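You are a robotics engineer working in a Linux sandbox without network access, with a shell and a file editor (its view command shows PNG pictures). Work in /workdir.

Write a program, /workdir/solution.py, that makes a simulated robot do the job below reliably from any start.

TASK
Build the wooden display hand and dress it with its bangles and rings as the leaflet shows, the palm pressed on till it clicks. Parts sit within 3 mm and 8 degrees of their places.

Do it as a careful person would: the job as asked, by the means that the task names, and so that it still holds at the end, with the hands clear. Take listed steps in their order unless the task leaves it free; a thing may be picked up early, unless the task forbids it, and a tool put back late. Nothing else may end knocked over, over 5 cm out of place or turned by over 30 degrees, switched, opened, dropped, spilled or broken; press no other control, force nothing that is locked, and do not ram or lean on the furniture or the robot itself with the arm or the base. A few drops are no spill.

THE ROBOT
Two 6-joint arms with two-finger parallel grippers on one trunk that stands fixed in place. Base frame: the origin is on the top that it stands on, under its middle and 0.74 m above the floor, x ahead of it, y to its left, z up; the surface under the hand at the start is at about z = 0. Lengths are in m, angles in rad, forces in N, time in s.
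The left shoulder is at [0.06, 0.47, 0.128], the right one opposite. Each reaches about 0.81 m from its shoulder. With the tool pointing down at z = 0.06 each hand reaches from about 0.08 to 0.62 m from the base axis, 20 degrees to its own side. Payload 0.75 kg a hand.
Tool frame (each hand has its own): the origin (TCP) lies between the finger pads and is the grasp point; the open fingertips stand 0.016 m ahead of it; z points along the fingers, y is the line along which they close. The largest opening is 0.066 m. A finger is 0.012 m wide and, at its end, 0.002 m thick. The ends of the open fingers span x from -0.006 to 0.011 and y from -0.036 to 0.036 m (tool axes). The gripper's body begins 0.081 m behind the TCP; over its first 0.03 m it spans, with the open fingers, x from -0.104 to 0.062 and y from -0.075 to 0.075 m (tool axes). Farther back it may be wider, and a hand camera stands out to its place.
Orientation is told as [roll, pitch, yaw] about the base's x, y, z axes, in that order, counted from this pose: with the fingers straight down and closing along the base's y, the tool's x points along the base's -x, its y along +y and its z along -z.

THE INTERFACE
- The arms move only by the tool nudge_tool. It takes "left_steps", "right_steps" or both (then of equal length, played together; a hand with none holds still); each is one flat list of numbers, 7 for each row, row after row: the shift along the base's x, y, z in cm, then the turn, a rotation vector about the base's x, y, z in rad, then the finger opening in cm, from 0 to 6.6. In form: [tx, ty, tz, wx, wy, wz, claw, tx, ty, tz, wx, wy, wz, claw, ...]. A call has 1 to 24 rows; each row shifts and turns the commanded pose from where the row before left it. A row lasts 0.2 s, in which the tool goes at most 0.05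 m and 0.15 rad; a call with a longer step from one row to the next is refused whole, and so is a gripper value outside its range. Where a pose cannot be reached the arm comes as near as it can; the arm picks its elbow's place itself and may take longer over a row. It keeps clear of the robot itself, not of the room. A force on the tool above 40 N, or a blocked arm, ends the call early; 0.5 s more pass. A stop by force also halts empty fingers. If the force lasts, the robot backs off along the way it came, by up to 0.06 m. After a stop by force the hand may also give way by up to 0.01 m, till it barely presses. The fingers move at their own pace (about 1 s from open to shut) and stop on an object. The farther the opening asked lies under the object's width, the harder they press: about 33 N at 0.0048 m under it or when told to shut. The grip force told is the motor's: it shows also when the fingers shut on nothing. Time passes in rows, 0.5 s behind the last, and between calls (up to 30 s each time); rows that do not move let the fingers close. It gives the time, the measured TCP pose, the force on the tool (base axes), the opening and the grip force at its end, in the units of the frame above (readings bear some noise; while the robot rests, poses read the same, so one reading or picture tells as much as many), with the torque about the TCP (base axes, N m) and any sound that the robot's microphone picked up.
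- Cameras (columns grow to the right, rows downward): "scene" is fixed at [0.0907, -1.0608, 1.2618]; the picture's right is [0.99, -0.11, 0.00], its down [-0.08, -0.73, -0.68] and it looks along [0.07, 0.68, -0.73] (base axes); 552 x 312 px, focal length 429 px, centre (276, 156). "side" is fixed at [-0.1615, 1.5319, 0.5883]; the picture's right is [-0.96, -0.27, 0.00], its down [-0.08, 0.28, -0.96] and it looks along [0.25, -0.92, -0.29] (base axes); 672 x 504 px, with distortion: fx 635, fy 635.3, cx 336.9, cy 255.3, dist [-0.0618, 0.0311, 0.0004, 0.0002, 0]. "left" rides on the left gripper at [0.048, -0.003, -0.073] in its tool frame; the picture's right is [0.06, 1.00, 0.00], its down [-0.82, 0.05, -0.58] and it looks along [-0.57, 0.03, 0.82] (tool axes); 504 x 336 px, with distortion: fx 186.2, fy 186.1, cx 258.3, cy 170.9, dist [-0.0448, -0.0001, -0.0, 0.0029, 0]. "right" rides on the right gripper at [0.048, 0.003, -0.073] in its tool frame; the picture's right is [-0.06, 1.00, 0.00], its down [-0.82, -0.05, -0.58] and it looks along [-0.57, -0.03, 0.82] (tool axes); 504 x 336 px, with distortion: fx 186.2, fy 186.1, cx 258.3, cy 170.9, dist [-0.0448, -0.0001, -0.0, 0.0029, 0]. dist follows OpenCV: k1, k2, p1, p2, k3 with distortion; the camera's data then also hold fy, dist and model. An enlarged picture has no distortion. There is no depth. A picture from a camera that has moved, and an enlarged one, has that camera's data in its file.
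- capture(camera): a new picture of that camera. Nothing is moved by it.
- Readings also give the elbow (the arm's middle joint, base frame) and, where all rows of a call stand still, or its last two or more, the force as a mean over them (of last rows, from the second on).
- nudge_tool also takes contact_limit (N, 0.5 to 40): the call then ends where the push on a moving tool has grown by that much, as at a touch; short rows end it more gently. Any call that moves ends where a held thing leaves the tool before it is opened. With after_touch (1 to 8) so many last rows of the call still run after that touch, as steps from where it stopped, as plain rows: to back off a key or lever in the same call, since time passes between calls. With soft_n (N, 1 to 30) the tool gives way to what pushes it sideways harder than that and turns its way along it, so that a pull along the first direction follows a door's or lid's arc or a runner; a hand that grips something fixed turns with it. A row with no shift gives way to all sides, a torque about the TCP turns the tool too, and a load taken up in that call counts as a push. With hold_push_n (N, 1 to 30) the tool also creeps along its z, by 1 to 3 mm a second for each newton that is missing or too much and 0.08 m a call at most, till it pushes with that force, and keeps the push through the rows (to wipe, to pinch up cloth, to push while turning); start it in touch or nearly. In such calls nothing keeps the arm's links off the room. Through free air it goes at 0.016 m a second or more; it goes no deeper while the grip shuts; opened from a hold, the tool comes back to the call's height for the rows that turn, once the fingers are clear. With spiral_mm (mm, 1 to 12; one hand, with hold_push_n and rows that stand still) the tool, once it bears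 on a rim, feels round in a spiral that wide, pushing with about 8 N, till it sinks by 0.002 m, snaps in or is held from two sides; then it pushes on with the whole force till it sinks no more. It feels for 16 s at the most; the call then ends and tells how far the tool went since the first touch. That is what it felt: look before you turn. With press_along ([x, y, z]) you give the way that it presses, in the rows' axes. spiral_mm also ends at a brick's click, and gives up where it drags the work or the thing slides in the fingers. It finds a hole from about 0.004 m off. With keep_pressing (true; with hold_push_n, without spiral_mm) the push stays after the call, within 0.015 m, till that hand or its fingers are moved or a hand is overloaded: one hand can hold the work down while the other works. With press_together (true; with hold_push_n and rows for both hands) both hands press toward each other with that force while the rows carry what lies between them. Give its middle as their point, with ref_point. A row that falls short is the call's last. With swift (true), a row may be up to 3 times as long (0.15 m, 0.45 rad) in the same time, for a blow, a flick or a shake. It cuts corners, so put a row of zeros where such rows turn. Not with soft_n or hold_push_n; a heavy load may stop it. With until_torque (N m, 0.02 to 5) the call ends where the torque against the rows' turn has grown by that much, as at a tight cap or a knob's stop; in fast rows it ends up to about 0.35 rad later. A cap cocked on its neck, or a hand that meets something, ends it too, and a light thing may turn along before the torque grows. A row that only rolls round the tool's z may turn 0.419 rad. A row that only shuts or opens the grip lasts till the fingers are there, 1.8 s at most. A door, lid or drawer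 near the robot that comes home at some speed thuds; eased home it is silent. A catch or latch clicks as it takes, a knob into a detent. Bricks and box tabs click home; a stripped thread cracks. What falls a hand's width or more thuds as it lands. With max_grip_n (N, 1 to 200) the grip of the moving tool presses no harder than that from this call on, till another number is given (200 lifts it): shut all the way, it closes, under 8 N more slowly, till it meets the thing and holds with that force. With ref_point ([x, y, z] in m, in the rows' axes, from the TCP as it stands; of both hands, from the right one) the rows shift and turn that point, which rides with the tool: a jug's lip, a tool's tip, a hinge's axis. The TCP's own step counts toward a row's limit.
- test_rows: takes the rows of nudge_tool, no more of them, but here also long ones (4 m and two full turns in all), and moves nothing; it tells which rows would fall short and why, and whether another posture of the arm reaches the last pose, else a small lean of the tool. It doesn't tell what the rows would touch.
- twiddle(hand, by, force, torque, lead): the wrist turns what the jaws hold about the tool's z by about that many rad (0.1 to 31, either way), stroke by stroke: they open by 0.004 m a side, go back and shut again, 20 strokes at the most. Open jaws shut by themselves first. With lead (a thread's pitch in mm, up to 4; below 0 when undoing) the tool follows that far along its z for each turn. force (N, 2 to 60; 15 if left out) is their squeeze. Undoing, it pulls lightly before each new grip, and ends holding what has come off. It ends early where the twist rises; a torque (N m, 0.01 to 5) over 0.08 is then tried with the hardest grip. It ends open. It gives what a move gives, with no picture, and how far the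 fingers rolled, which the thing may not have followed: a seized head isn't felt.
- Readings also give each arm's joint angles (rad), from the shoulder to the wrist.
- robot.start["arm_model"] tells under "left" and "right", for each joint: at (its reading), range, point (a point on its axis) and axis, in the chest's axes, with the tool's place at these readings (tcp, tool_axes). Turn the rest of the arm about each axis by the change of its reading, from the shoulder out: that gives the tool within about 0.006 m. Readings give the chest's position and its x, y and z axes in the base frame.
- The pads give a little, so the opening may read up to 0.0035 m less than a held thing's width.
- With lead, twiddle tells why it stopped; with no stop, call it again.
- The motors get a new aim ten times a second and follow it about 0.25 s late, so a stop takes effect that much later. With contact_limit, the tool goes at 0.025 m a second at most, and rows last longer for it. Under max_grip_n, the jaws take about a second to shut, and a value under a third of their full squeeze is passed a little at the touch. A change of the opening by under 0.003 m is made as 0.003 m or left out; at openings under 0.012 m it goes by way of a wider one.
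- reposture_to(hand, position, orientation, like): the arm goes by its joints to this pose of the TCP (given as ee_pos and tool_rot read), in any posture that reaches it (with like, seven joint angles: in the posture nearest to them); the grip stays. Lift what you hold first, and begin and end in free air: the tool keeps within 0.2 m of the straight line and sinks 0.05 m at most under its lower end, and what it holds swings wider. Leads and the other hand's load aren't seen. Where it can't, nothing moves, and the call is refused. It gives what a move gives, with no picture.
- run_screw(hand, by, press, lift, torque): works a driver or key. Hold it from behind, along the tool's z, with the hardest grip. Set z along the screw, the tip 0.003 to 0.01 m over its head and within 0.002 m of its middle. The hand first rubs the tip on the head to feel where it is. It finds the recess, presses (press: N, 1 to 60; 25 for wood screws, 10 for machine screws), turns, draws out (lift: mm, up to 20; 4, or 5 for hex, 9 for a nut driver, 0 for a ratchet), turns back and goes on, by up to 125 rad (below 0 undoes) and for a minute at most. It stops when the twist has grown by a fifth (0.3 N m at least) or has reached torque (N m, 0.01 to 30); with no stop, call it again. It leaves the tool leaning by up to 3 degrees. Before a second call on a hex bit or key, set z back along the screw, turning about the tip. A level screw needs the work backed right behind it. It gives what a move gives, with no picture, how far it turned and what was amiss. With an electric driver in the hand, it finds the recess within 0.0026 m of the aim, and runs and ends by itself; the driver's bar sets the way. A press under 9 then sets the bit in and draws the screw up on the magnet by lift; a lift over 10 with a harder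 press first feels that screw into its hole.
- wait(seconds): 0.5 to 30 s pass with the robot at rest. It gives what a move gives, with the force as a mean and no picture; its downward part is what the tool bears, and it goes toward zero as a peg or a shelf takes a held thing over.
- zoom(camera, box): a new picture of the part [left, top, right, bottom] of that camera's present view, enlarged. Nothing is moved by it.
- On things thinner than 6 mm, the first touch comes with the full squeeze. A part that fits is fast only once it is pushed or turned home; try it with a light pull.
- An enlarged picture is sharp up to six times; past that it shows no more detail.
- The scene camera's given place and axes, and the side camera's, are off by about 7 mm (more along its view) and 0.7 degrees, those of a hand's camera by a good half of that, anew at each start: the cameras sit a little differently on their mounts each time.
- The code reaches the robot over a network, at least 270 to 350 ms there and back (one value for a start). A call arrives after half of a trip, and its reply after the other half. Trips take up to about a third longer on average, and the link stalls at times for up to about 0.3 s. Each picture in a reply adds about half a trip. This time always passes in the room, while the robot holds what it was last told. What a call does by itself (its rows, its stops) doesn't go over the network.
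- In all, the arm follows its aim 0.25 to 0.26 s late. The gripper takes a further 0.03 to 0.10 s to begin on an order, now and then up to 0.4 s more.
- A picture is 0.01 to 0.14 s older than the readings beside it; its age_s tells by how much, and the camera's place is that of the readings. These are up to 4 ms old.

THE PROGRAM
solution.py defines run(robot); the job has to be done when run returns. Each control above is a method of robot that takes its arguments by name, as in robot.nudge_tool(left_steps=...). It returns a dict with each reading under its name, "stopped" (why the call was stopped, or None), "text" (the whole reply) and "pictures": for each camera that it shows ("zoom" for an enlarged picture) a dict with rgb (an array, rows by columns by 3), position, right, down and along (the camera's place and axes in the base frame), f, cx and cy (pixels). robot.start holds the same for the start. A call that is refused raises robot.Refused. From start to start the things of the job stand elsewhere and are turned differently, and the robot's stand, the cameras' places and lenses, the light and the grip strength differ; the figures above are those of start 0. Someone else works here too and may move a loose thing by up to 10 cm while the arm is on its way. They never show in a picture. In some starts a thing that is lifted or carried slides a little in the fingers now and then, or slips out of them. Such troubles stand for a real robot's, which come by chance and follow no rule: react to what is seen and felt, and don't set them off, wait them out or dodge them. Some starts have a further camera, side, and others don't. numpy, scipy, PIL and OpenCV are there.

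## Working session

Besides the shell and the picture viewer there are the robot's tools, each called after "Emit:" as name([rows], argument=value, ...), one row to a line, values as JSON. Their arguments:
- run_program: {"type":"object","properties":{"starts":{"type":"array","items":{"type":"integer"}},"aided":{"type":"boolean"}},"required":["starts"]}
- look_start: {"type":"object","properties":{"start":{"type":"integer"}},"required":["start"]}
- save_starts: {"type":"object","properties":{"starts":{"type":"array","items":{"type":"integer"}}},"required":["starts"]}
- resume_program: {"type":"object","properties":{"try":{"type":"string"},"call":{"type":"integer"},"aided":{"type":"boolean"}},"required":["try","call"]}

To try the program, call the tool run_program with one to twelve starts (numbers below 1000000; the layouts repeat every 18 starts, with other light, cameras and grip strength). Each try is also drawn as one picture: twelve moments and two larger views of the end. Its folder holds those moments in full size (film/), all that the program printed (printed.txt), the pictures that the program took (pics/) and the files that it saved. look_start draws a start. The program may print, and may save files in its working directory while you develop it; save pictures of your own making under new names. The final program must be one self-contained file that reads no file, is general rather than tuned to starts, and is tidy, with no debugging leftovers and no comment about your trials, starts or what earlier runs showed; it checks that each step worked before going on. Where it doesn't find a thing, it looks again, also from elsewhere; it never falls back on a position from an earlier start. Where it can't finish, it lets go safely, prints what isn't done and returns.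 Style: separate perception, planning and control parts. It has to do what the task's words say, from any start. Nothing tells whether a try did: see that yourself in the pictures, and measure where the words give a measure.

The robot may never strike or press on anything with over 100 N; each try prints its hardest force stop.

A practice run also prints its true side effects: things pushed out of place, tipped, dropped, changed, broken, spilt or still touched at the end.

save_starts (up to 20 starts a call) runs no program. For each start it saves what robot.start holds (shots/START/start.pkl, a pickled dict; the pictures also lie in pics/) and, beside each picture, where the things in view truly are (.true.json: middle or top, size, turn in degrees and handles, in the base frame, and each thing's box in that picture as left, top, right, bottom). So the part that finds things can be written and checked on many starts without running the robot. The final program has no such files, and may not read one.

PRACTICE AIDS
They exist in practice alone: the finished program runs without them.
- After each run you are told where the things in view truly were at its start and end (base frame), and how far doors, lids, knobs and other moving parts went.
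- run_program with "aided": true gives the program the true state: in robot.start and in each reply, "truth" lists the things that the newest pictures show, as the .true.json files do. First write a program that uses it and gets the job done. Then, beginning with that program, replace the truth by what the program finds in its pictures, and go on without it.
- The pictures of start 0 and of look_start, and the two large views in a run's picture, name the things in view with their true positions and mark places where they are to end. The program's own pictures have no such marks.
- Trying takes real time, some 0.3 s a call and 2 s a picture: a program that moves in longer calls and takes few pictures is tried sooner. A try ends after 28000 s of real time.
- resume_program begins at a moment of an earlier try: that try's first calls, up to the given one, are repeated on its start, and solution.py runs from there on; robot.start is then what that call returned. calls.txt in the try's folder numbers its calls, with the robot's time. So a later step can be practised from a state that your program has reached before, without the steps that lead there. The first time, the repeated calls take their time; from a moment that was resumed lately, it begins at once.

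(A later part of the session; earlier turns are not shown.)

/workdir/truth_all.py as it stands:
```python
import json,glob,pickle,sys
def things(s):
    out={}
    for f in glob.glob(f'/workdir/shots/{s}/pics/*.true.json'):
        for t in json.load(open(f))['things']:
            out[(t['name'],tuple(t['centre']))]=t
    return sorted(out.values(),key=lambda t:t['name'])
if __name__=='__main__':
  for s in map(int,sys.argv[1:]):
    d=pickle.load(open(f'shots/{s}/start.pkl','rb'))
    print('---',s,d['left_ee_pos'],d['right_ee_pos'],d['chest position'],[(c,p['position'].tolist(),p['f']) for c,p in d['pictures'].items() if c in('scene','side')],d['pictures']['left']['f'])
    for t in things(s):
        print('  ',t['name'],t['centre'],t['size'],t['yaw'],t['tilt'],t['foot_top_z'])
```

Emit:
run_program(starts=[15], aided=true)

```text
start 15: the program ran to its end; ended at 3 s after 7 calls; force stops 0; side effects: none; picture: runs/002_start15/film.png
truly, at the start (base frame, m): display foot middle [0.156, 0.036, 0.06], turned 7.0 degrees; wooden wrist middle [0.285, 0.17, 0.038], turned -175.0 degrees; resin bangle middle [0.174, -0.244, 0.008], turned 64.0 degrees; resin bangle middle [0.359, 0.009, 0.008], turned -169.0 degrees; resin bangle middle [0.433, -0.194, 0.008], turned -103.0 degrees; wooden thumb middle [0.311, 0.406, 0.032], turned 49.0 degrees; medium wooden finger middle [0.198, 0.351, 0.049], turned -87.0 degrees; long wooden finger middle [0.203, 0.265, 0.056], turned -87.0 degrees; medium wooden finger middle [0.207, 0.18, 0.049], turned -87.0 degrees; short wooden finger middle [0.2, 0.308, 0.041], turned -87.0 degrees; band ring middle [0.144, 0.262, 0.023], turned -87.0 degrees; band ring middle [0.147, 0.192, 0.023],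 turned -87.0 degrees; band ring middle [0.14, 0.332, 0.023], turned -87.0 degrees; wooden palm middle [0.298, -0.152, 0.015], turned 92.0 degrees; necklace case middle [0.56, -0.44, 0.053], turned -87.0 degrees; necklace case middle [0.56, -0.44, 0.018], turned -94.0 degrees
truly, at the end (base frame, m): display foot middle [0.156, 0.036, 0.06], turned 7.0 degrees; wooden wrist middle [0.285, 0.17, 0.038], turned -175.0 degrees; resin bangle middle [0.174, -0.244, 0.008], turned 64.0 degrees; resin bangle middle [0.359, 0.009, 0.008], turned -169.0 degrees; resin bangle middle [0.433, -0.194, 0.008], turned -103.0 degrees; wooden thumb middle [0.311, 0.406, 0.032], turned 49.0 degrees; medium wooden finger middle [0.198, 0.351, 0.049], turned -87.0 degrees; long wooden finger middle [0.203, 0.265, 0.056], turned -87.0 degrees; medium wooden finger middle [0.207, 0.18, 0.049], turned -87.0 degrees; short wooden finger middle [0.2, 0.308, 0.041], turned -87.0 degrees; band ring middle [0.144, 0.262, 0.023], turned -87.0 degrees; band ring middle [0.147, 0.192, 0.023], turned -87.0 degrees; band ring middle [0.14, 0.332, 0.023], turned -87.0 degrees; wooden palm middle [0.298, -0.152, 0.015], turned 92.0 degrees; necklace case middle [0.56, -0.44, 0.053], turned -87.0 degrees; necklace case middle [0.56, -0.44, 0.018], turned -94.0 degrees
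all {'position': array([-1.0000e-04,  1.1906e+00,  6.6750e-01]), 'right': array([-0.9549, -0.2968,  0.    ]), 'down': array([-0.1352,  0.435 , -0.8902]), 'along': array([ 0.2642, -0.8501, -0.4556]), 'f': 742.9, 'cx': 436.3, 'cy': 114.4, 'age_s': 0.11, 'rgb': (312, 552, 3)} 1.73 times; it has an f, cx and cy of its own
a {'position': array([-1.0000e-04,  1.1906e+00,  6.6750e-01]), 'right': array([-0.9549, -0.2968,  0.    ]), 'down': array([-0.1352,  0.435 , -0.8902]), 'along': array([ 0.2642, -0.8501, -0.4556]), 'f': 1910.4, 'cx': 837.6, 'cy': 160.5, 'age_s': 0.113, 'rgb': (312, 552, 3)} 4.46 times; it has an f, cx and cy of its own
b {'position': array([-1.0000e-04,  1.1906e+00,  6.6750e-01]), 'right': array([-0.9549, -0.2968,  0.    ]), 'down': array([-0.1352,  0.435 , -0.8902]), 'along': array([ 0.2642, -0.8501, -0.4556]), 'f': 1910.4, 'cx': 614.7, 'cy': 271.9, 'age_s': 0.126, 'rgb': (312, 552, 3)} 4.46 times; it has an f, cx and cy of its own
c {'position': array([-1.0000e-04,  1.1906e+00,  6.6750e-01]), 'right': array([-0.9549, -0.2968,  0.    ]), 'down': array([-0.1352,  0.435 , -0.8902]), 'along': array([ 0.2642, -0.8501, -0.4556]), 'f': 1910.4, 'cx': 748.5, 'cy': -62.4, 'age_s': 0.13, 'rgb': (312, 552, 3)} 4.46 times; it has an f, cx and cy of its own
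d {'position': array([-1.0000e-04,  1.1906e+00,  6.6750e-01]), 'right': array([-0.9549, -0.2968,  0.    ]), 'down': array([-0.1352,  0.435 , -0.8902]), 'along': array([ 0.2642, -0.8501, -0.4556]), 'f': 1910.4, 'cx': 547.9, 'cy': 93.6, 'age_s': 0.133, 'rgb': (312, 552, 3)} 4.46 times; it has an f, cx and cy of its own
e {'position': array([-1.0000e-04,  1.1906e+00,  6.6750e-01]), 'right': array([-0.9549, -0.2968,  0.    ]), 'down': array([-0.1352,  0.435 , -0.8902]), 'along': array([ 0.2642, -0.8501, -0.4556]), 'f': 1910.4, 'cx': 681.6, 'cy': -196.1, 'age_s': 0.126, 'rgb': (312, 552, 3)} 4.46 times; it has an f, cx and cy of its own
f {'position': array([-1.0000e-04,  1.1906e+00,  6.6750e-01]), 'right': array([-0.9549, -0.2968,  0.    ]), 'down': array([-0.1352,  0.435 , -0.8902]), 'along': array([ 0.2642, -0.8501, -0.4556]), 'f': 1910.4, 'cx': 525.6, 'cy': -17.8, 'age_s': 0.129, 'rgb': (312, 552, 3)} 4.46 times; it has an f, cx and cy of its own
```

```bash
cd /workdir; ls -R runs/002_start15; cat runs/002_start15/calls.txt; cat > mont.py <<'E'
import sys
from PIL import Image, ImageDraw
def mont(files,out,cols=3,scale=1,label=True):
    ims=[Image.open(f).convert('RGB') if isinstance(f,str) else Image.fromarray(f) for f in files]
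    ims=[i.resize((int(i.width*scale),int(i.height*scale)),Image.LANCZOS) for i in ims]
    w=max(i.width for i in ims);h=max(i.height for i in ims)
    W=Image.new('RGB',(w*min(cols,len(ims)),h*((len(ims)+cols-1)//cols)))
    for k,i in enumerate(ims):
        if label and isinstance(files[k],str): ImageDraw.Draw(i).text((2,2),files[k].split('/')[-1],fill=(0,255,255))
        W.paste(i,((k%cols)*w,(k//cols)*h))
    W.save(out)
if __name__=='__main__':
    mont(sys.argv[3:],'/workdir/tmp/m.png',int(sys.argv[1]),float(sys.argv[2]))
E
cd runs/002_start15; python3 ../../mont.py 2 1.5 a.png b.png c.png d.png e.png f.png
```

```text
runs/002_start15:
a.png
all.png
b.png
c.png
calls.txt
d.png
e.png
f.png
film
film.png
pics
printed.txt
solution.py

runs/002_start15/film:
00_0s.png
01_0s.png
02_0s.png
03_0s.png
04_0s.png
05_0s.png
06_3s.png
07_3s.png
08_3s.png
09_3s.png
10_3s.png
11_3s.png

runs/002_start15/pics:
000_left.json
000_left.png
000_right.json
000_right.png
000_scene.json
000_scene.png
000_side.json
000_side.png
001_zoom.json
001_zoom.png
002_zoom.json
002_zoom.png
003_zoom.json
003_zoom.png
004_zoom.json
004_zoom.png
005_zoom.json
005_zoom.png
006_zoom.json
006_zoom.png
007_zoom.json
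007_zoom.png
1 0.2 s zoom
2 0.7 s zoom
3 1.1 s zoom
4 1.6 s zoom
5 2.1 s zoom
6 2.5 s zoom
7 3.0 s zoom
```

View /workdir/tmp/m.png

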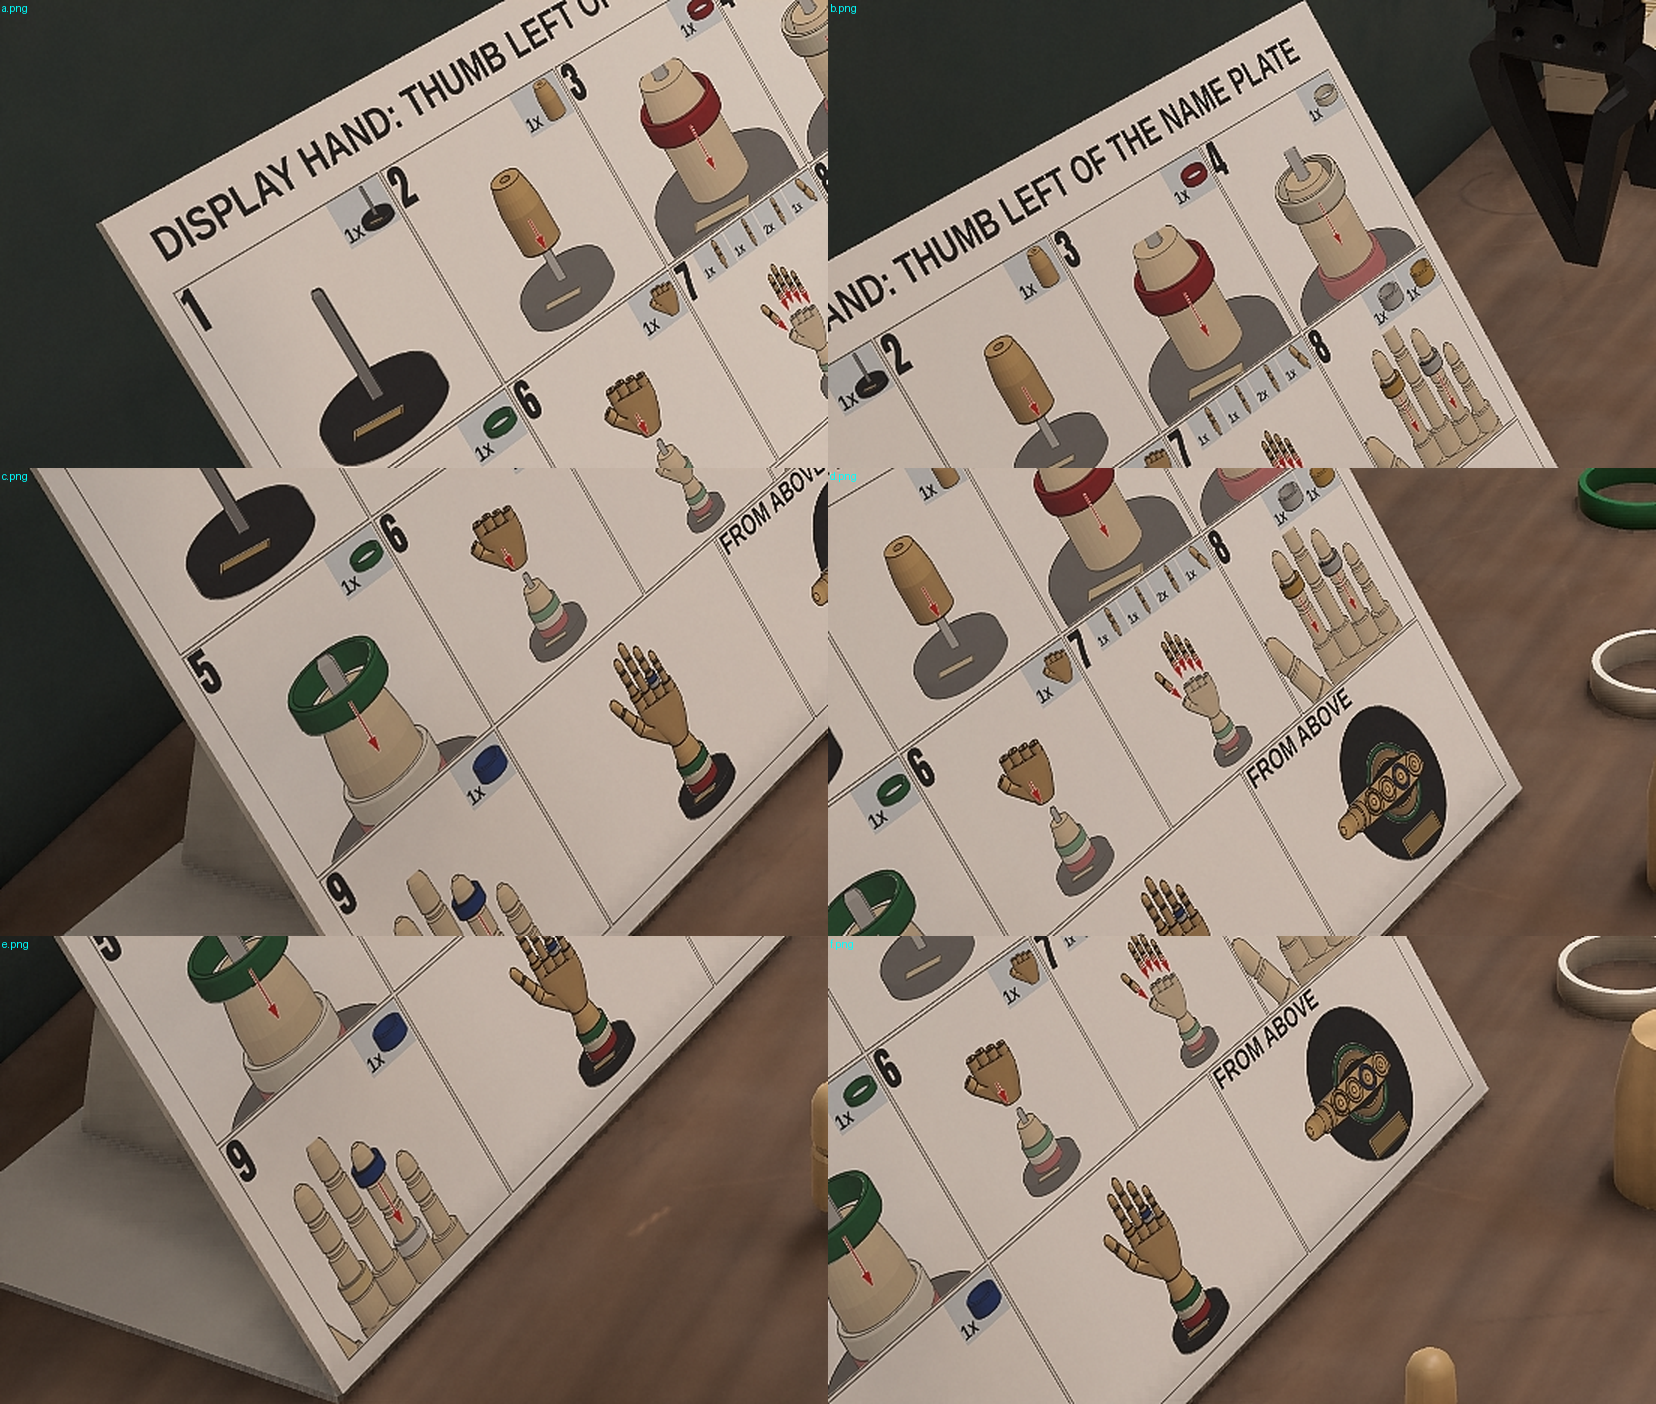

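View /workdir/runs/002_start15/film.png

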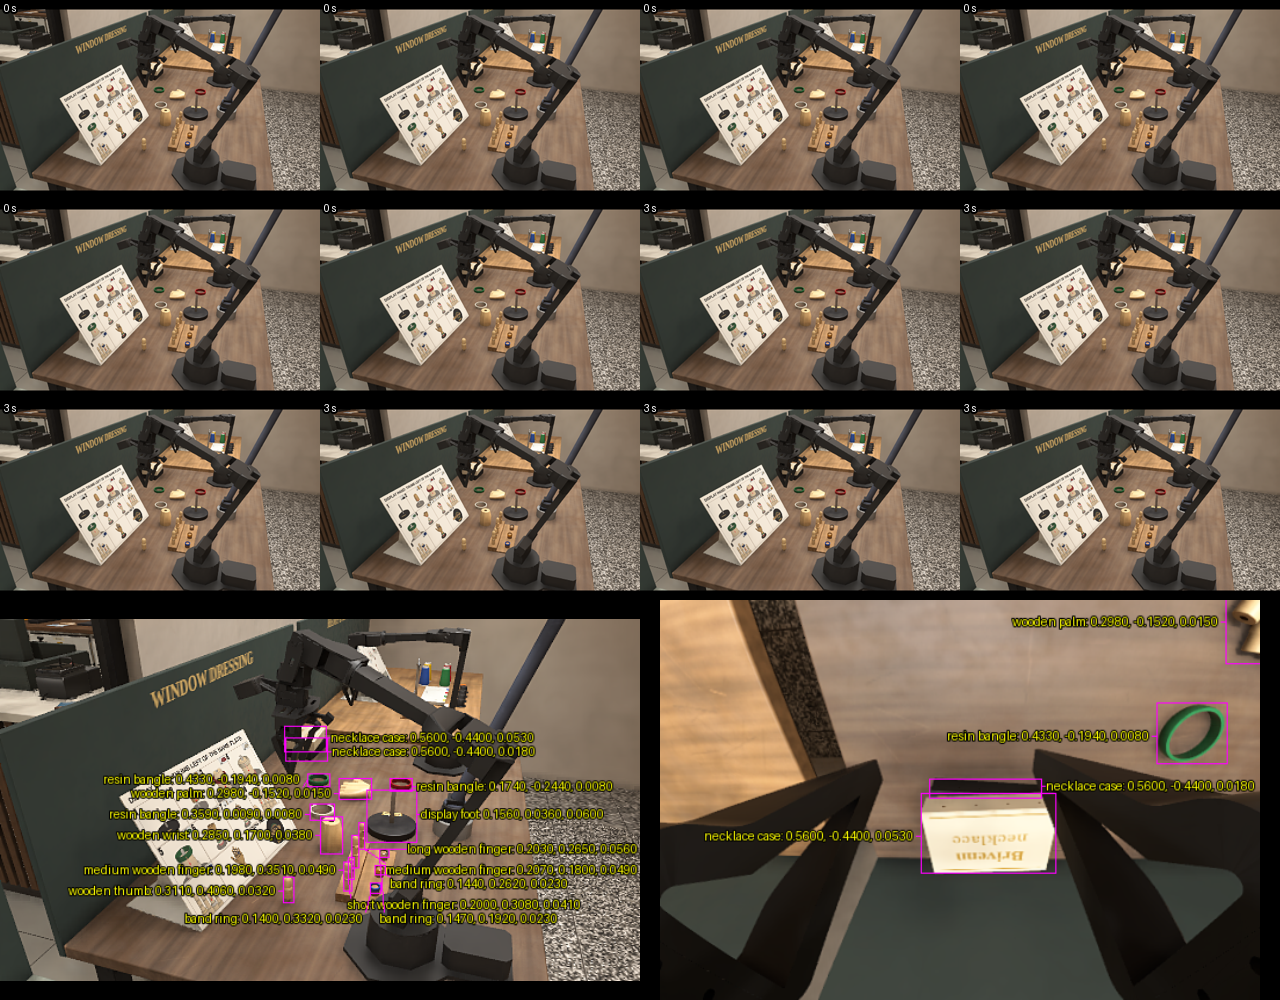

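Emit:
look_start(start=10)

```text
time: 0.0
left_ee_pos: [0.4301, 0.3857, 0.2487]
left_tool_rot: [0.004, 0.011, 0.0]
left_contact_force: [0.3, -0.1, 1.3]
left_torque: [0.01, 0.02, 0.0]
left_opening: 0.066
left_grip_force: 0.0
left_joint angles: [0.223, 0.079, 0.0, 1.407, 0.0, 1.669, 0.223]
left_elbow: [0.1409, 0.4518, 0.4218]
right_ee_pos: [0.285, -0.0511, 0.2612]
right_tool_rot: [-0.012, 0.009, 0.002]
right_contact_force: [0.5, -0.4, 0.6]
right_torque: [0.03, -0.01, -0.02]
right_opening: 0.066
right_grip_force: 0.1
right_joint angles: [1.077, 0.494, 0.0, 0.747, 0.003, 1.915, 1.075]
right_elbow: [0.152, -0.299, 0.3639]
chest position: [0.0, -0.0, 0.128]
chest axes: [[1.0, -0.0002, 0.0], [0.0002, 1.0, 0.0], [0.0, 0.0, 1.0]]
head pan, tilt: [-0.042, 1.143]
pictures: runs/003_start10/pics/000_scene.png, runs/003_start10/pics/000_right.png, runs/003_start10/pics/000_left.png, runs/003_start10/pics/000_side.png
```

```bash
cd /workdir; ls
```

```text
mont.py
pics
runs
shots
solution.py
start0
tmp
truth_all.py
```

```bash
cd /workdir; python3 mont.py 2 1.3 runs/003_start10/pics/000_scene.png runs/003_start10/pics/000_right.png runs/003_start10/pics/000_left.png runs/003_start10/pics/000_side.png
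```

```text
(no output)
```

View /workdir/tmp/m.png

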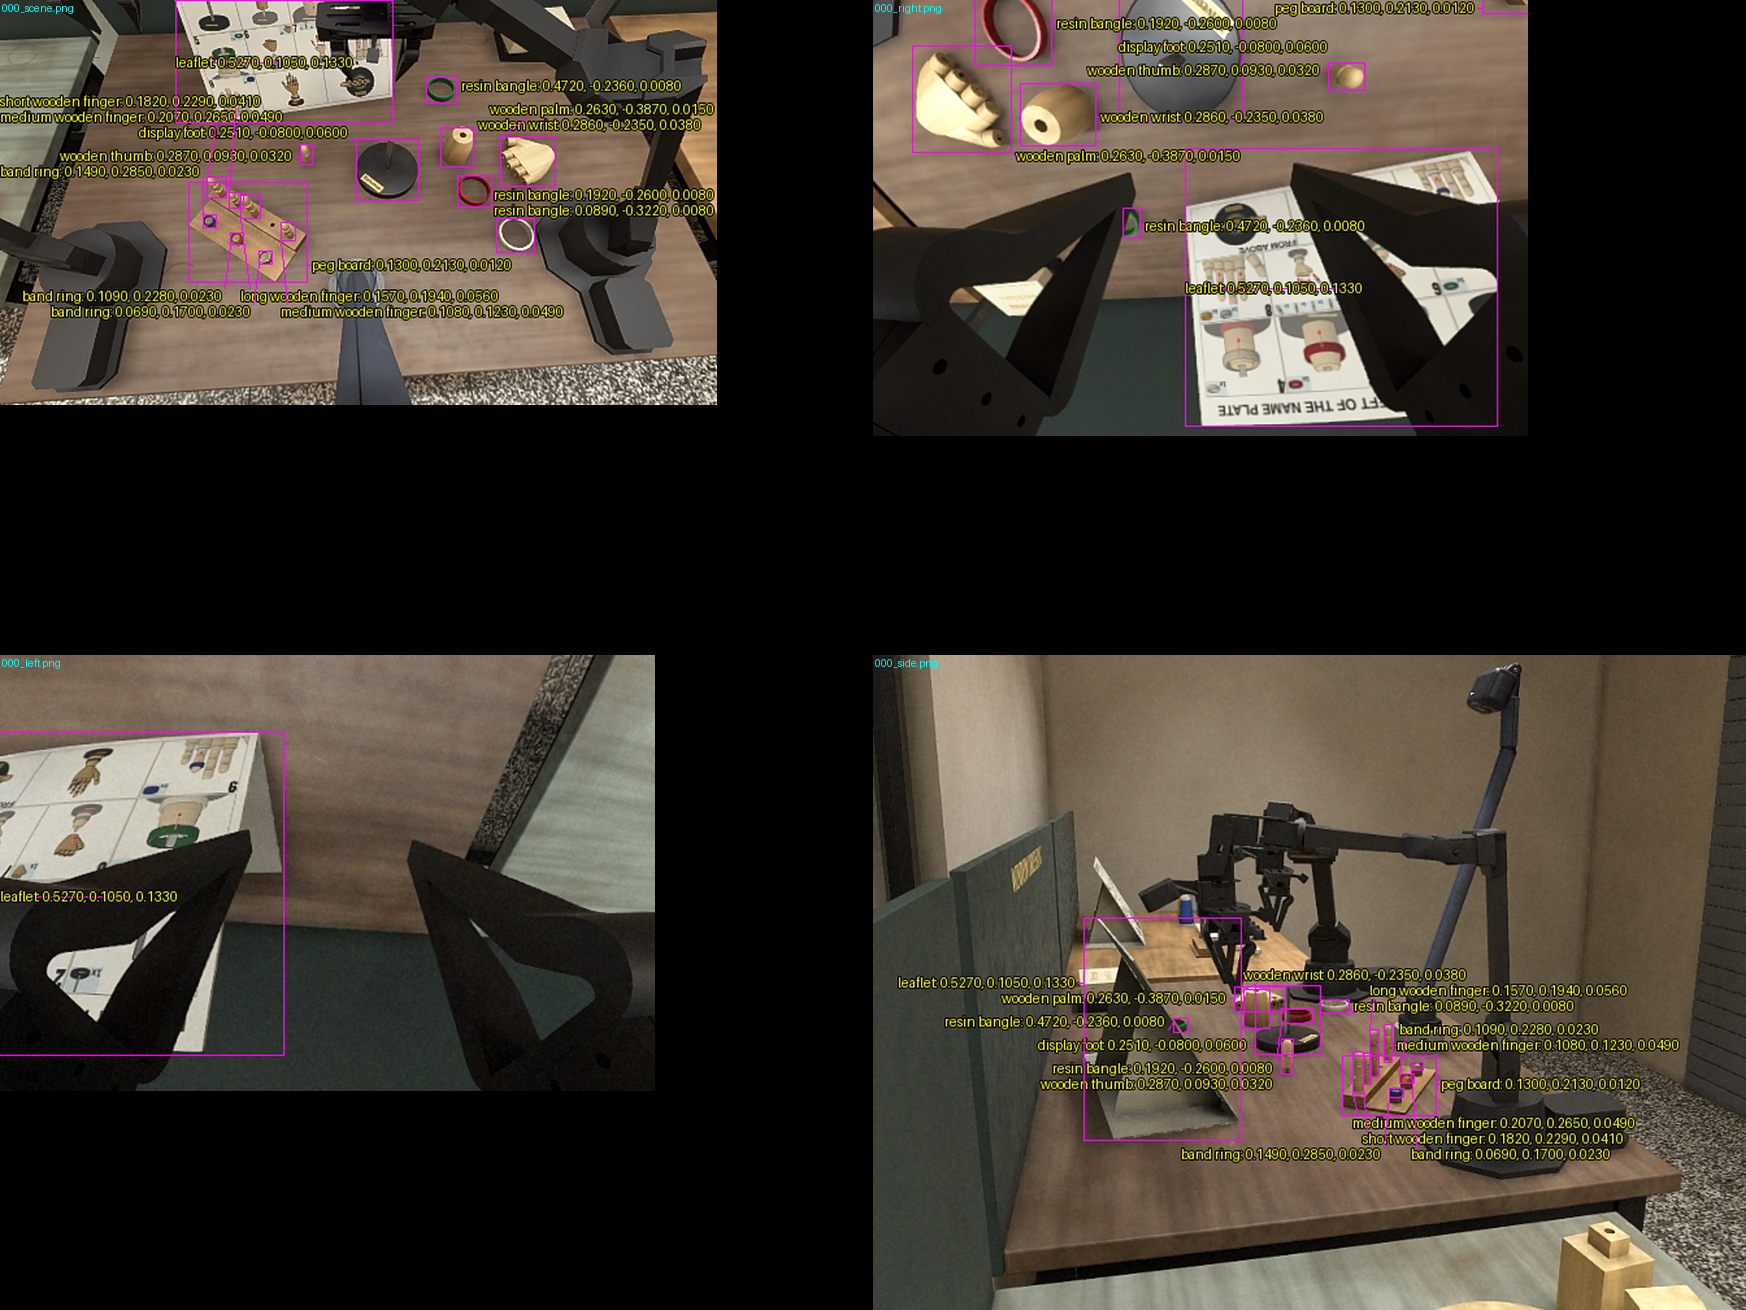

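```bash
cd /workdir; cat > solution.py <<'E'
import numpy as np, cv2, time, os
def run(robot):
    print([m for m in dir(robot) if not m.startswith('_')])
    T=robot.start['truth']
    print(T if not isinstance(T,list) else T[:2])
    def z(cam,P,name,k=6):
        p=robot.start['pictures'][cam]
        d=np.array(P)-p['position']; u=p['f']*d@p['right']/(d@p['along'])+p['cx']; v=p['f']*d@p['down']/(d@p['along'])+p['cy']
        h,w=p['rgb'].shape[:2]
        t=time.time()
        r=robot.zoom(camera=cam,box=[u-w/2/k,v-h/2/k,u+w/2/k,v+h/2/k])
        print(name,time.time()-t,r['text'],list(r))
        cv2.imwrite(name+'.png',r['pictures']['zoom']['rgb'][...,::-1])
    z('scene',[0.251,-0.08,0.04],'foot',5)
    z('scene',[0.263,-0.387,0.015],'palm')
    z('scene',[0.13,0.213,0.03],'board',3.5)
    z('side',[0.13,0.213,0.05],'board2')
    z('side',[0.251,-0.08,0.05],'foot2')
    def n(**k):
        t=time.time()
        r=robot.nudge_tool(**k)
        print(round(time.time()-t,2),r['time'],r['left_ee_pos'],r['left_tool_rot'],r['left_contact_force'],r['left_opening'],r['left_grip_force'],list(r['pictures']))
        return r
    r=n(left_steps=[0,0,2,0,0,0,6.6]*2)
    print(r['text']);print(list(r))
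    n(left_steps=[0,0,0,0,0,0,6.6]*2)
    n(left_steps=[-3,0,0,0,0,0,6.6]*3)
    for i in range(6): n(left_steps=[0.1,0,0,0,0,0,6.6])
    for i in range(6): n(left_steps=[0,0.1,0,0,0,0,6.6])
    for i in range(6): n(left_steps=[0,-0.1,0,0,0,0,6.6])
    for i in range(8): n(left_steps=[0,0,-0.1,0,0,0,6.6])
    for i in range(8): n(left_steps=[0,0,0.1,0,0,0,6.6])
    n(left_steps=[0,0,0,0,0,0,0])
    n(left_steps=[0,0,0,0,0,0,3])
    n(left_steps=[0,0,0,0,0,0,3]*24)
    t=time.time();r=robot.capture(camera='left');print(time.time()-t,r['text'],list(r))
E
```

```text
(no output)
```

Emit:
run_program(starts=[10], aided=true)

```text
start 10: the program ran to its end; ended at 52 s after 46 calls; force stops 0; side effects: none; picture: runs/004_start10/film.png
truly, at the start (base frame, m): display foot middle [0.251, -0.08, 0.06], turned -135.0 degrees; wooden wrist middle [0.286, -0.235, 0.038], turned -128.0 degrees; resin bangle middle [0.192, -0.26, 0.008], turned -171.0 degrees; resin bangle middle [0.089, -0.322, 0.008], turned 12.0 degrees; resin bangle middle [0.472, -0.236, 0.008], turned 11.0 degrees; wooden thumb middle [0.287, 0.093, 0.032], turned -119.0 degrees; medium wooden finger middle [0.207, 0.265, 0.049], turned -125.0 degrees; long wooden finger middle [0.157, 0.194, 0.056], turned -125.0 degrees; medium wooden finger middle [0.108, 0.123, 0.049], turned -125.0 degrees; short wooden finger middle [0.182, 0.229, 0.041], turned -125.0 degrees; band ring middle [0.109, 0.228, 0.023], turned -125.0 degrees; band ring middle [0.069, 0.17, 0.023], turned -125.0 degrees; band ring middle [0.149, 0.285, 0.023], turned -125.0 degrees; wooden palm middle [0.263, -0.387, 0.015], turned -159.0 degrees; leaflet middle [0.527, 0.105, 0.133], turned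 -83.0 degrees; peg board middle [0.13, 0.213, 0.012], turned -125.0 degrees
truly, at the end (base frame, m): display foot middle [0.251, -0.08, 0.06], turned -135.0 degrees; wooden wrist middle [0.286, -0.235, 0.038], turned -128.0 degrees; resin bangle middle [0.192, -0.26, 0.008], turned -171.0 degrees; resin bangle middle [0.089, -0.322, 0.008], turned 12.0 degrees; resin bangle middle [0.472, -0.236, 0.008], turned 11.0 degrees; wooden thumb middle [0.287, 0.093, 0.032], turned -119.0 degrees; medium wooden finger middle [0.207, 0.265, 0.049], turned -125.0 degrees; long wooden finger middle [0.157, 0.194, 0.056], turned -125.0 degrees; medium wooden finger middle [0.108, 0.123, 0.049], turned -125.0 degrees; short wooden finger middle [0.182, 0.229, 0.041], turned -125.0 degrees; band ring middle [0.109, 0.228, 0.023], turned -125.0 degrees; band ring middle [0.069, 0.17, 0.023], turned -125.0 degrees; band ring middle [0.149, 0.285, 0.023], turned -125.0 degrees; wooden palm middle [0.263, -0.387, 0.015], turned -159.0 degrees; leaflet middle [0.527, 0.105, 0.133], turned -83.0 degrees; peg board middle [0.13, 0.213, 0.012], turned -125.0 degrees
 [1.1, 0.1, 0.3] 0.066 0.0 []
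0.77 16.9 [0.3463, 0.3899, 0.2886] [0.007, 0.017, -0.002] [1.4, -0.8, -0.7] 0.066 0.1 []
0.67 18.0 [0.3463, 0.3901, 0.2887] [0.007, 0.017, -0.002] [2.7, -1.3, 0.6] 0.066 0.1 []
0.69 19.0 [0.3468, 0.3914, 0.2885] [0.007, 0.017, -0.002] [-0.1, -1.1, -0.6] 0.066 0.1 []
0.66 20.1 [0.3469, 0.3914, 0.2886] [0.007, 0.016, -0.002] [0.8, -0.1, 0.3] 0.066 0.0 []
0.67 21.1 [0.3469, 0.3914, 0.2887] [0.007, 0.016, 0.0] [0.8, 1.3, -1.3] 0.066 0.1 []
0.84 22.2 [0.3468, 0.3907, 0.289] [0.005, 0.016, 0.0] [2.3, -0.1, 2.1] 0.066 0.0 []
0.68 23.3 [0.3464, 0.3894, 0.2889] [0.005, 0.016, 0.0] [1.8, 0.3, 0.5] 0.066 0.0 []
0.7 24.3 [0.3462, 0.3887, 0.289] [0.005, 0.014, 0.0] [-2.3, 1.6, -2.7] 0.066 0.1 []
0.68 25.4 [0.3461, 0.3875, 0.2893] [0.005, 0.014, 0.0] [-3.0, 1.5, -6.1] 0.066 0.0 []
0.67 26.4 [0.3461, 0.3874, 0.2895] [0.005, 0.012, 0.0] [-1.0, 0.6, -2.5] 0.066 0.0 []
0.75 27.5 [0.3466, 0.387, 0.2895] [0.005, 0.01, 0.0] [5.2, -0.6, 5.4] 0.066 0.0 []
0.65 28.5 [0.3468, 0.3864, 0.2887] [0.004, 0.009, 0.0] [6.0, -0.6, 6.3] 0.066 0.1 []
0.64 29.5 [0.3471, 0.3863, 0.2879] [0.004, 0.009, 0.0] [4.6, -0.9, 6.1] 0.066 0.0 []
0.65 30.6 [0.3471, 0.3866, 0.2872] [0.004, 0.007, 0.0] [5.8, -2.1, 5.8] 0.066 0.0 []
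0.65 31.6 [0.3472, 0.3865, 0.2867] [0.004, 0.007, 0.0] [4.3, -1.3, 6.1] 0.066 0.2 []
0.76 32.7 [0.3477, 0.3862, 0.2851] [0.004, 0.007, 0.0] [5.1, -0.6, 5.9] 0.066 0.1 []
0.68 33.7 [0.3473, 0.3862, 0.2839] [0.004, 0.009, 0.0] [6.7, -0.8, 6.1] 0.066 0.0 []
0.67 34.7 [0.3472, 0.3862, 0.2837] [0.004, 0.01, 0.0] [5.6, -1.0, 3.5] 0.066 0.1 []
0.69 35.8 [0.3471, 0.3862, 0.2837] [0.004, 0.01, 0.0] [2.4, 0.0, 0.3] 0.066 0.0 []
0.67 36.8 [0.3469, 0.3858, 0.2837] [0.004, 0.01, 0.0] [0.4, 0.9, -2.4] 0.066 0.1 []
0.75 37.9 [0.3469, 0.3857, 0.2839] [0.004, 0.01, 0.0] [0.3, -0.3, -3.1] 0.066 0.1 []
0.66 38.9 [0.3463, 0.3859, 0.2841] [0.005, 0.013, 0.0] [-2.5, 0.8, -5.4] 0.066 0.1 []
0.72 39.9 [0.3462, 0.386, 0.2852] [0.005, 0.014, 0.0] [-3.2, 1.4, -6.7] 0.066 0.0 []
0.69 41.0 [0.3459, 0.3859, 0.2872] [0.005, 0.011, 0.0] [-4.9, 1.7, -6.6] 0.066 0.0 []
0.7 42.0 [0.3458, 0.3859, 0.2885] [0.003, 0.011, 0.0] [-5.4, 2.5, -6.5] 0.066 0.1 []
1.23 43.9 [0.3456, 0.3856, 0.2894] [0.002, 0.012, -0.002] [-2.8, -0.1, -3.3] 0.0 25.9 []
0.89 45.3 [0.3458, 0.386, 0.2897] [0.003, 0.01, 0.0] [-3.0, 0.9, -4.3] 0.0299 0.1 []
3.33 51.0 [0.3458, 0.3859, 0.2904] [0.003, 0.01, 0.0] [-1.2, 0.5, -2.5] 0.0299 0.0 []
0.9420390129089355 taken ['stopped', 'text', 'taken', 'truth', 'pictures']
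```

```bash
cd /workdir/runs/004_start10; head -48 printed.txt | cut -c1-700; python3 ../../mont.py 2 1.5 foot.png palm.png board.png board2.png foot2.png
```

```text
['Refused', 'start']
[{'name': 'display foot', 'centre': [0.251, -0.08, 0.06], 'size': [0.132, 0.132, 0.119], 'yaw': -135.0, 'tilt': 0, 'foot_top_z': [0.0, 0.119]}, {'name': 'wooden wrist', 'centre': [0.286, -0.235, 0.038], 'size': [0.057, 0.057, 0.075], 'yaw': -128.0, 'tilt': 0, 'foot_top_z': [0.0, 0.075]}]
foot 0.5843884944915771 5.00 times; it has an f, cx and cy of its own ['stopped', 'text', '5.00 times; it has an f, cx and cy of its own', 'truth', 'pictures']
palm 0.6182663440704346 6.00 times; it has an f, cx and cy of its own ['stopped', 'text', '6.00 times; it has an f, cx and cy of its own', 'truth', 'pictures']
board 0.6363644599914551 3.50 times; it has an f, cx and cy of its own ['stopped', 'text', '3.50 times; it has an f, cx and cy of its own', 'truth', 'pictures']
board2 1.1008458137512207 5.97 times; it has an f, cx and cy of its own ['stopped', 'text', '5.97 times; it has an f, cx and cy of its own', 'truth', 'pictures']
foot2 1.0438108444213867 5.99 times; it has an f, cx and cy of its own ['stopped', 'text', '5.99 times; it has an f, cx and cy of its own', 'truth', 'pictures']
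0.95 3.8 [0.4301, 0.3862, 0.2905] [0.004, 0.004, 0.0] [-9.9, 3.3, -8.4] 0.066 0.1 []
time: 3.8
left_ee_pos: [0.4301, 0.3862, 0.2905]
left_tool_rot: [0.004, 0.004, 0.0]
left_contact_force: [-9.9, 3.3, -8.4]
left_torque: [-0.12, -0.25, -0.04]
left_opening: 0.066
left_grip_force: 0.1
left_joint angles: [0.223, 0.096, 0.0, 1.241, -0.002, 1.808, 0.223]
left_elbow: [0.1461, 0.45, 0.4209]
right_ee_pos: [0.2849, -0.0512, 0.2613]
right_tool_rot: [-0.012, 0.01, 0.002]
right_contact_force: [-0.4, -1.6, -1.8]
right_torque: [0.14, -0.1, 0.0]
right_opening: 0.066
right_grip_force: 0.0
right_joint angles: [1.077, 0.494, 0.0, 0.745, 0.003, 1.916, 1.075]
right_elbow: [0.1519, -0.2981, 0.3641]
left joints allow a turn about the tool's z of: [3.142, -2.793]
chest position: [0.0, -0.0, 0.128]
chest axes: [[1.0, 0.0, 0.0], [0.0, 1.0, 0.0], [0.0, 0.0, 1.0]]
head pan, tilt: [-0.042, 1.143]
['stopped', 'text', 'time', 'left_ee_pos', 'left_tool_rot', 'left_contact_force', 'left_torque', 'left_opening', 'left_grip_force', 'left_joint angles', 'left_elbow', 'right_ee_pos', 'right_tool_rot', 'right_contact_force', 'right_torque', 'right_opening', 'right_grip_force', 'right_joint angles', 'right_elbow', "left joints allow a turn about the tool's z of", 'chest position', 'chest axes', 'head pan, tilt', 'truth', 'pictures']
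0.76 5.1 [0.4304, 0.3862, 0.2919] [0.002, 0.002, 0.0] [-10.8, 2.2, -8.4] 0.066 0.0 []
1.08 6.5 [0.3457, 0.3855, 0.2876] [0.009, 0.023, 0.0] [9.5, -2.0, 6.4] 0.066 0.1 []
0.71 7.6 [0.3447, 0.3851, 0.2871] [0.011, 0.023, 0.0] [8.9, -1.4, 5.9] 0.066 0.0 []
0.73 8.6 [0.3446, 0.3852, 0.287] [0.011, 0.023, 0.0] [7.6, -2.0, 5.0] 0.066 0.0 []
0.68 9.6 [0.3446, 0.3855, 0.287] [0.011, 0.023, -0.001] [3.8, -2.1, 1.9] 0.066 0.0 []
0.67 10.7 [0.3446, 0.3856, 0.2871] [0.009, 0.023, -0.001] [3.3, -0.8, 0.7] 0.066 0.2 []
0.78 11.7 [0.3447, 0.3856, 0.2872] [0.009, 0.021, 0.0] [0.1, 0.0, -1.9] 0.066 0.1 []
0.67 12.8 [0.3448, 0.3856, 0.2874] [0.009, 0.021, 0.0] [-2.9, 0.6, -4.7] 0.066 0.1 []
0.67 13.8 [0.3449, 0.3858, 0.2877] [0.009, 0.019, 0.0] [-3.0, 0.4, -4.5] 0.066 0.0 []
0.68 14.8 [0.3453, 0.3866, 0.2881] [0.009, 0.019, -0.002] [-2.4, 1.1, -3.5] 0.066 0.0 []
0.67 15.9 [0.3455, 0.3875, 0.2883] [0.009, 0.017, 0.0] [1.1, 0.1, 0.3] 0.066 0.0 []
0.77 16.9 [0.3463, 0.3899, 0.2886] [0.007, 0.017, -0.002] [1.4, -0.8, -0.7] 0.066 0.1 []
0.67 18.0 [0.3463, 0.3901, 0.2887] [0.007, 0.017, -0.002] [2.7, -1.3, 0.6] 0.066 0.1 []
0.69 19.0 [0.3468, 0.3914, 0.2885] [0.007, 0.017, -0.002] [-0.1, -1.1, -0.6] 0.066 0.1 []
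0.66 20.1 [0.3469, 0.3914, 0.2886] [0.007, 0.016, -0.002] [0.8, -0.1, 0.3] 0.066 0.0 []
0.67 21.1 [0.3469, 0.3914, 0.2887] [0.007, 0.016, 0.0] [0.8, 1.3, -1.3] 0.066 0.1 []
0.84 22.2 [0.3468, 0.3907, 0.289] [0.005, 0.016, 0.0] [2.3, -0.1, 2.1] 0.066 0.0 []
0.68 23.3 [0.3464, 0.3894, 0.2889] [0.005, 0.016, 0.0] [1.8, 0.3, 0.5] 0.066 0.0 []
```

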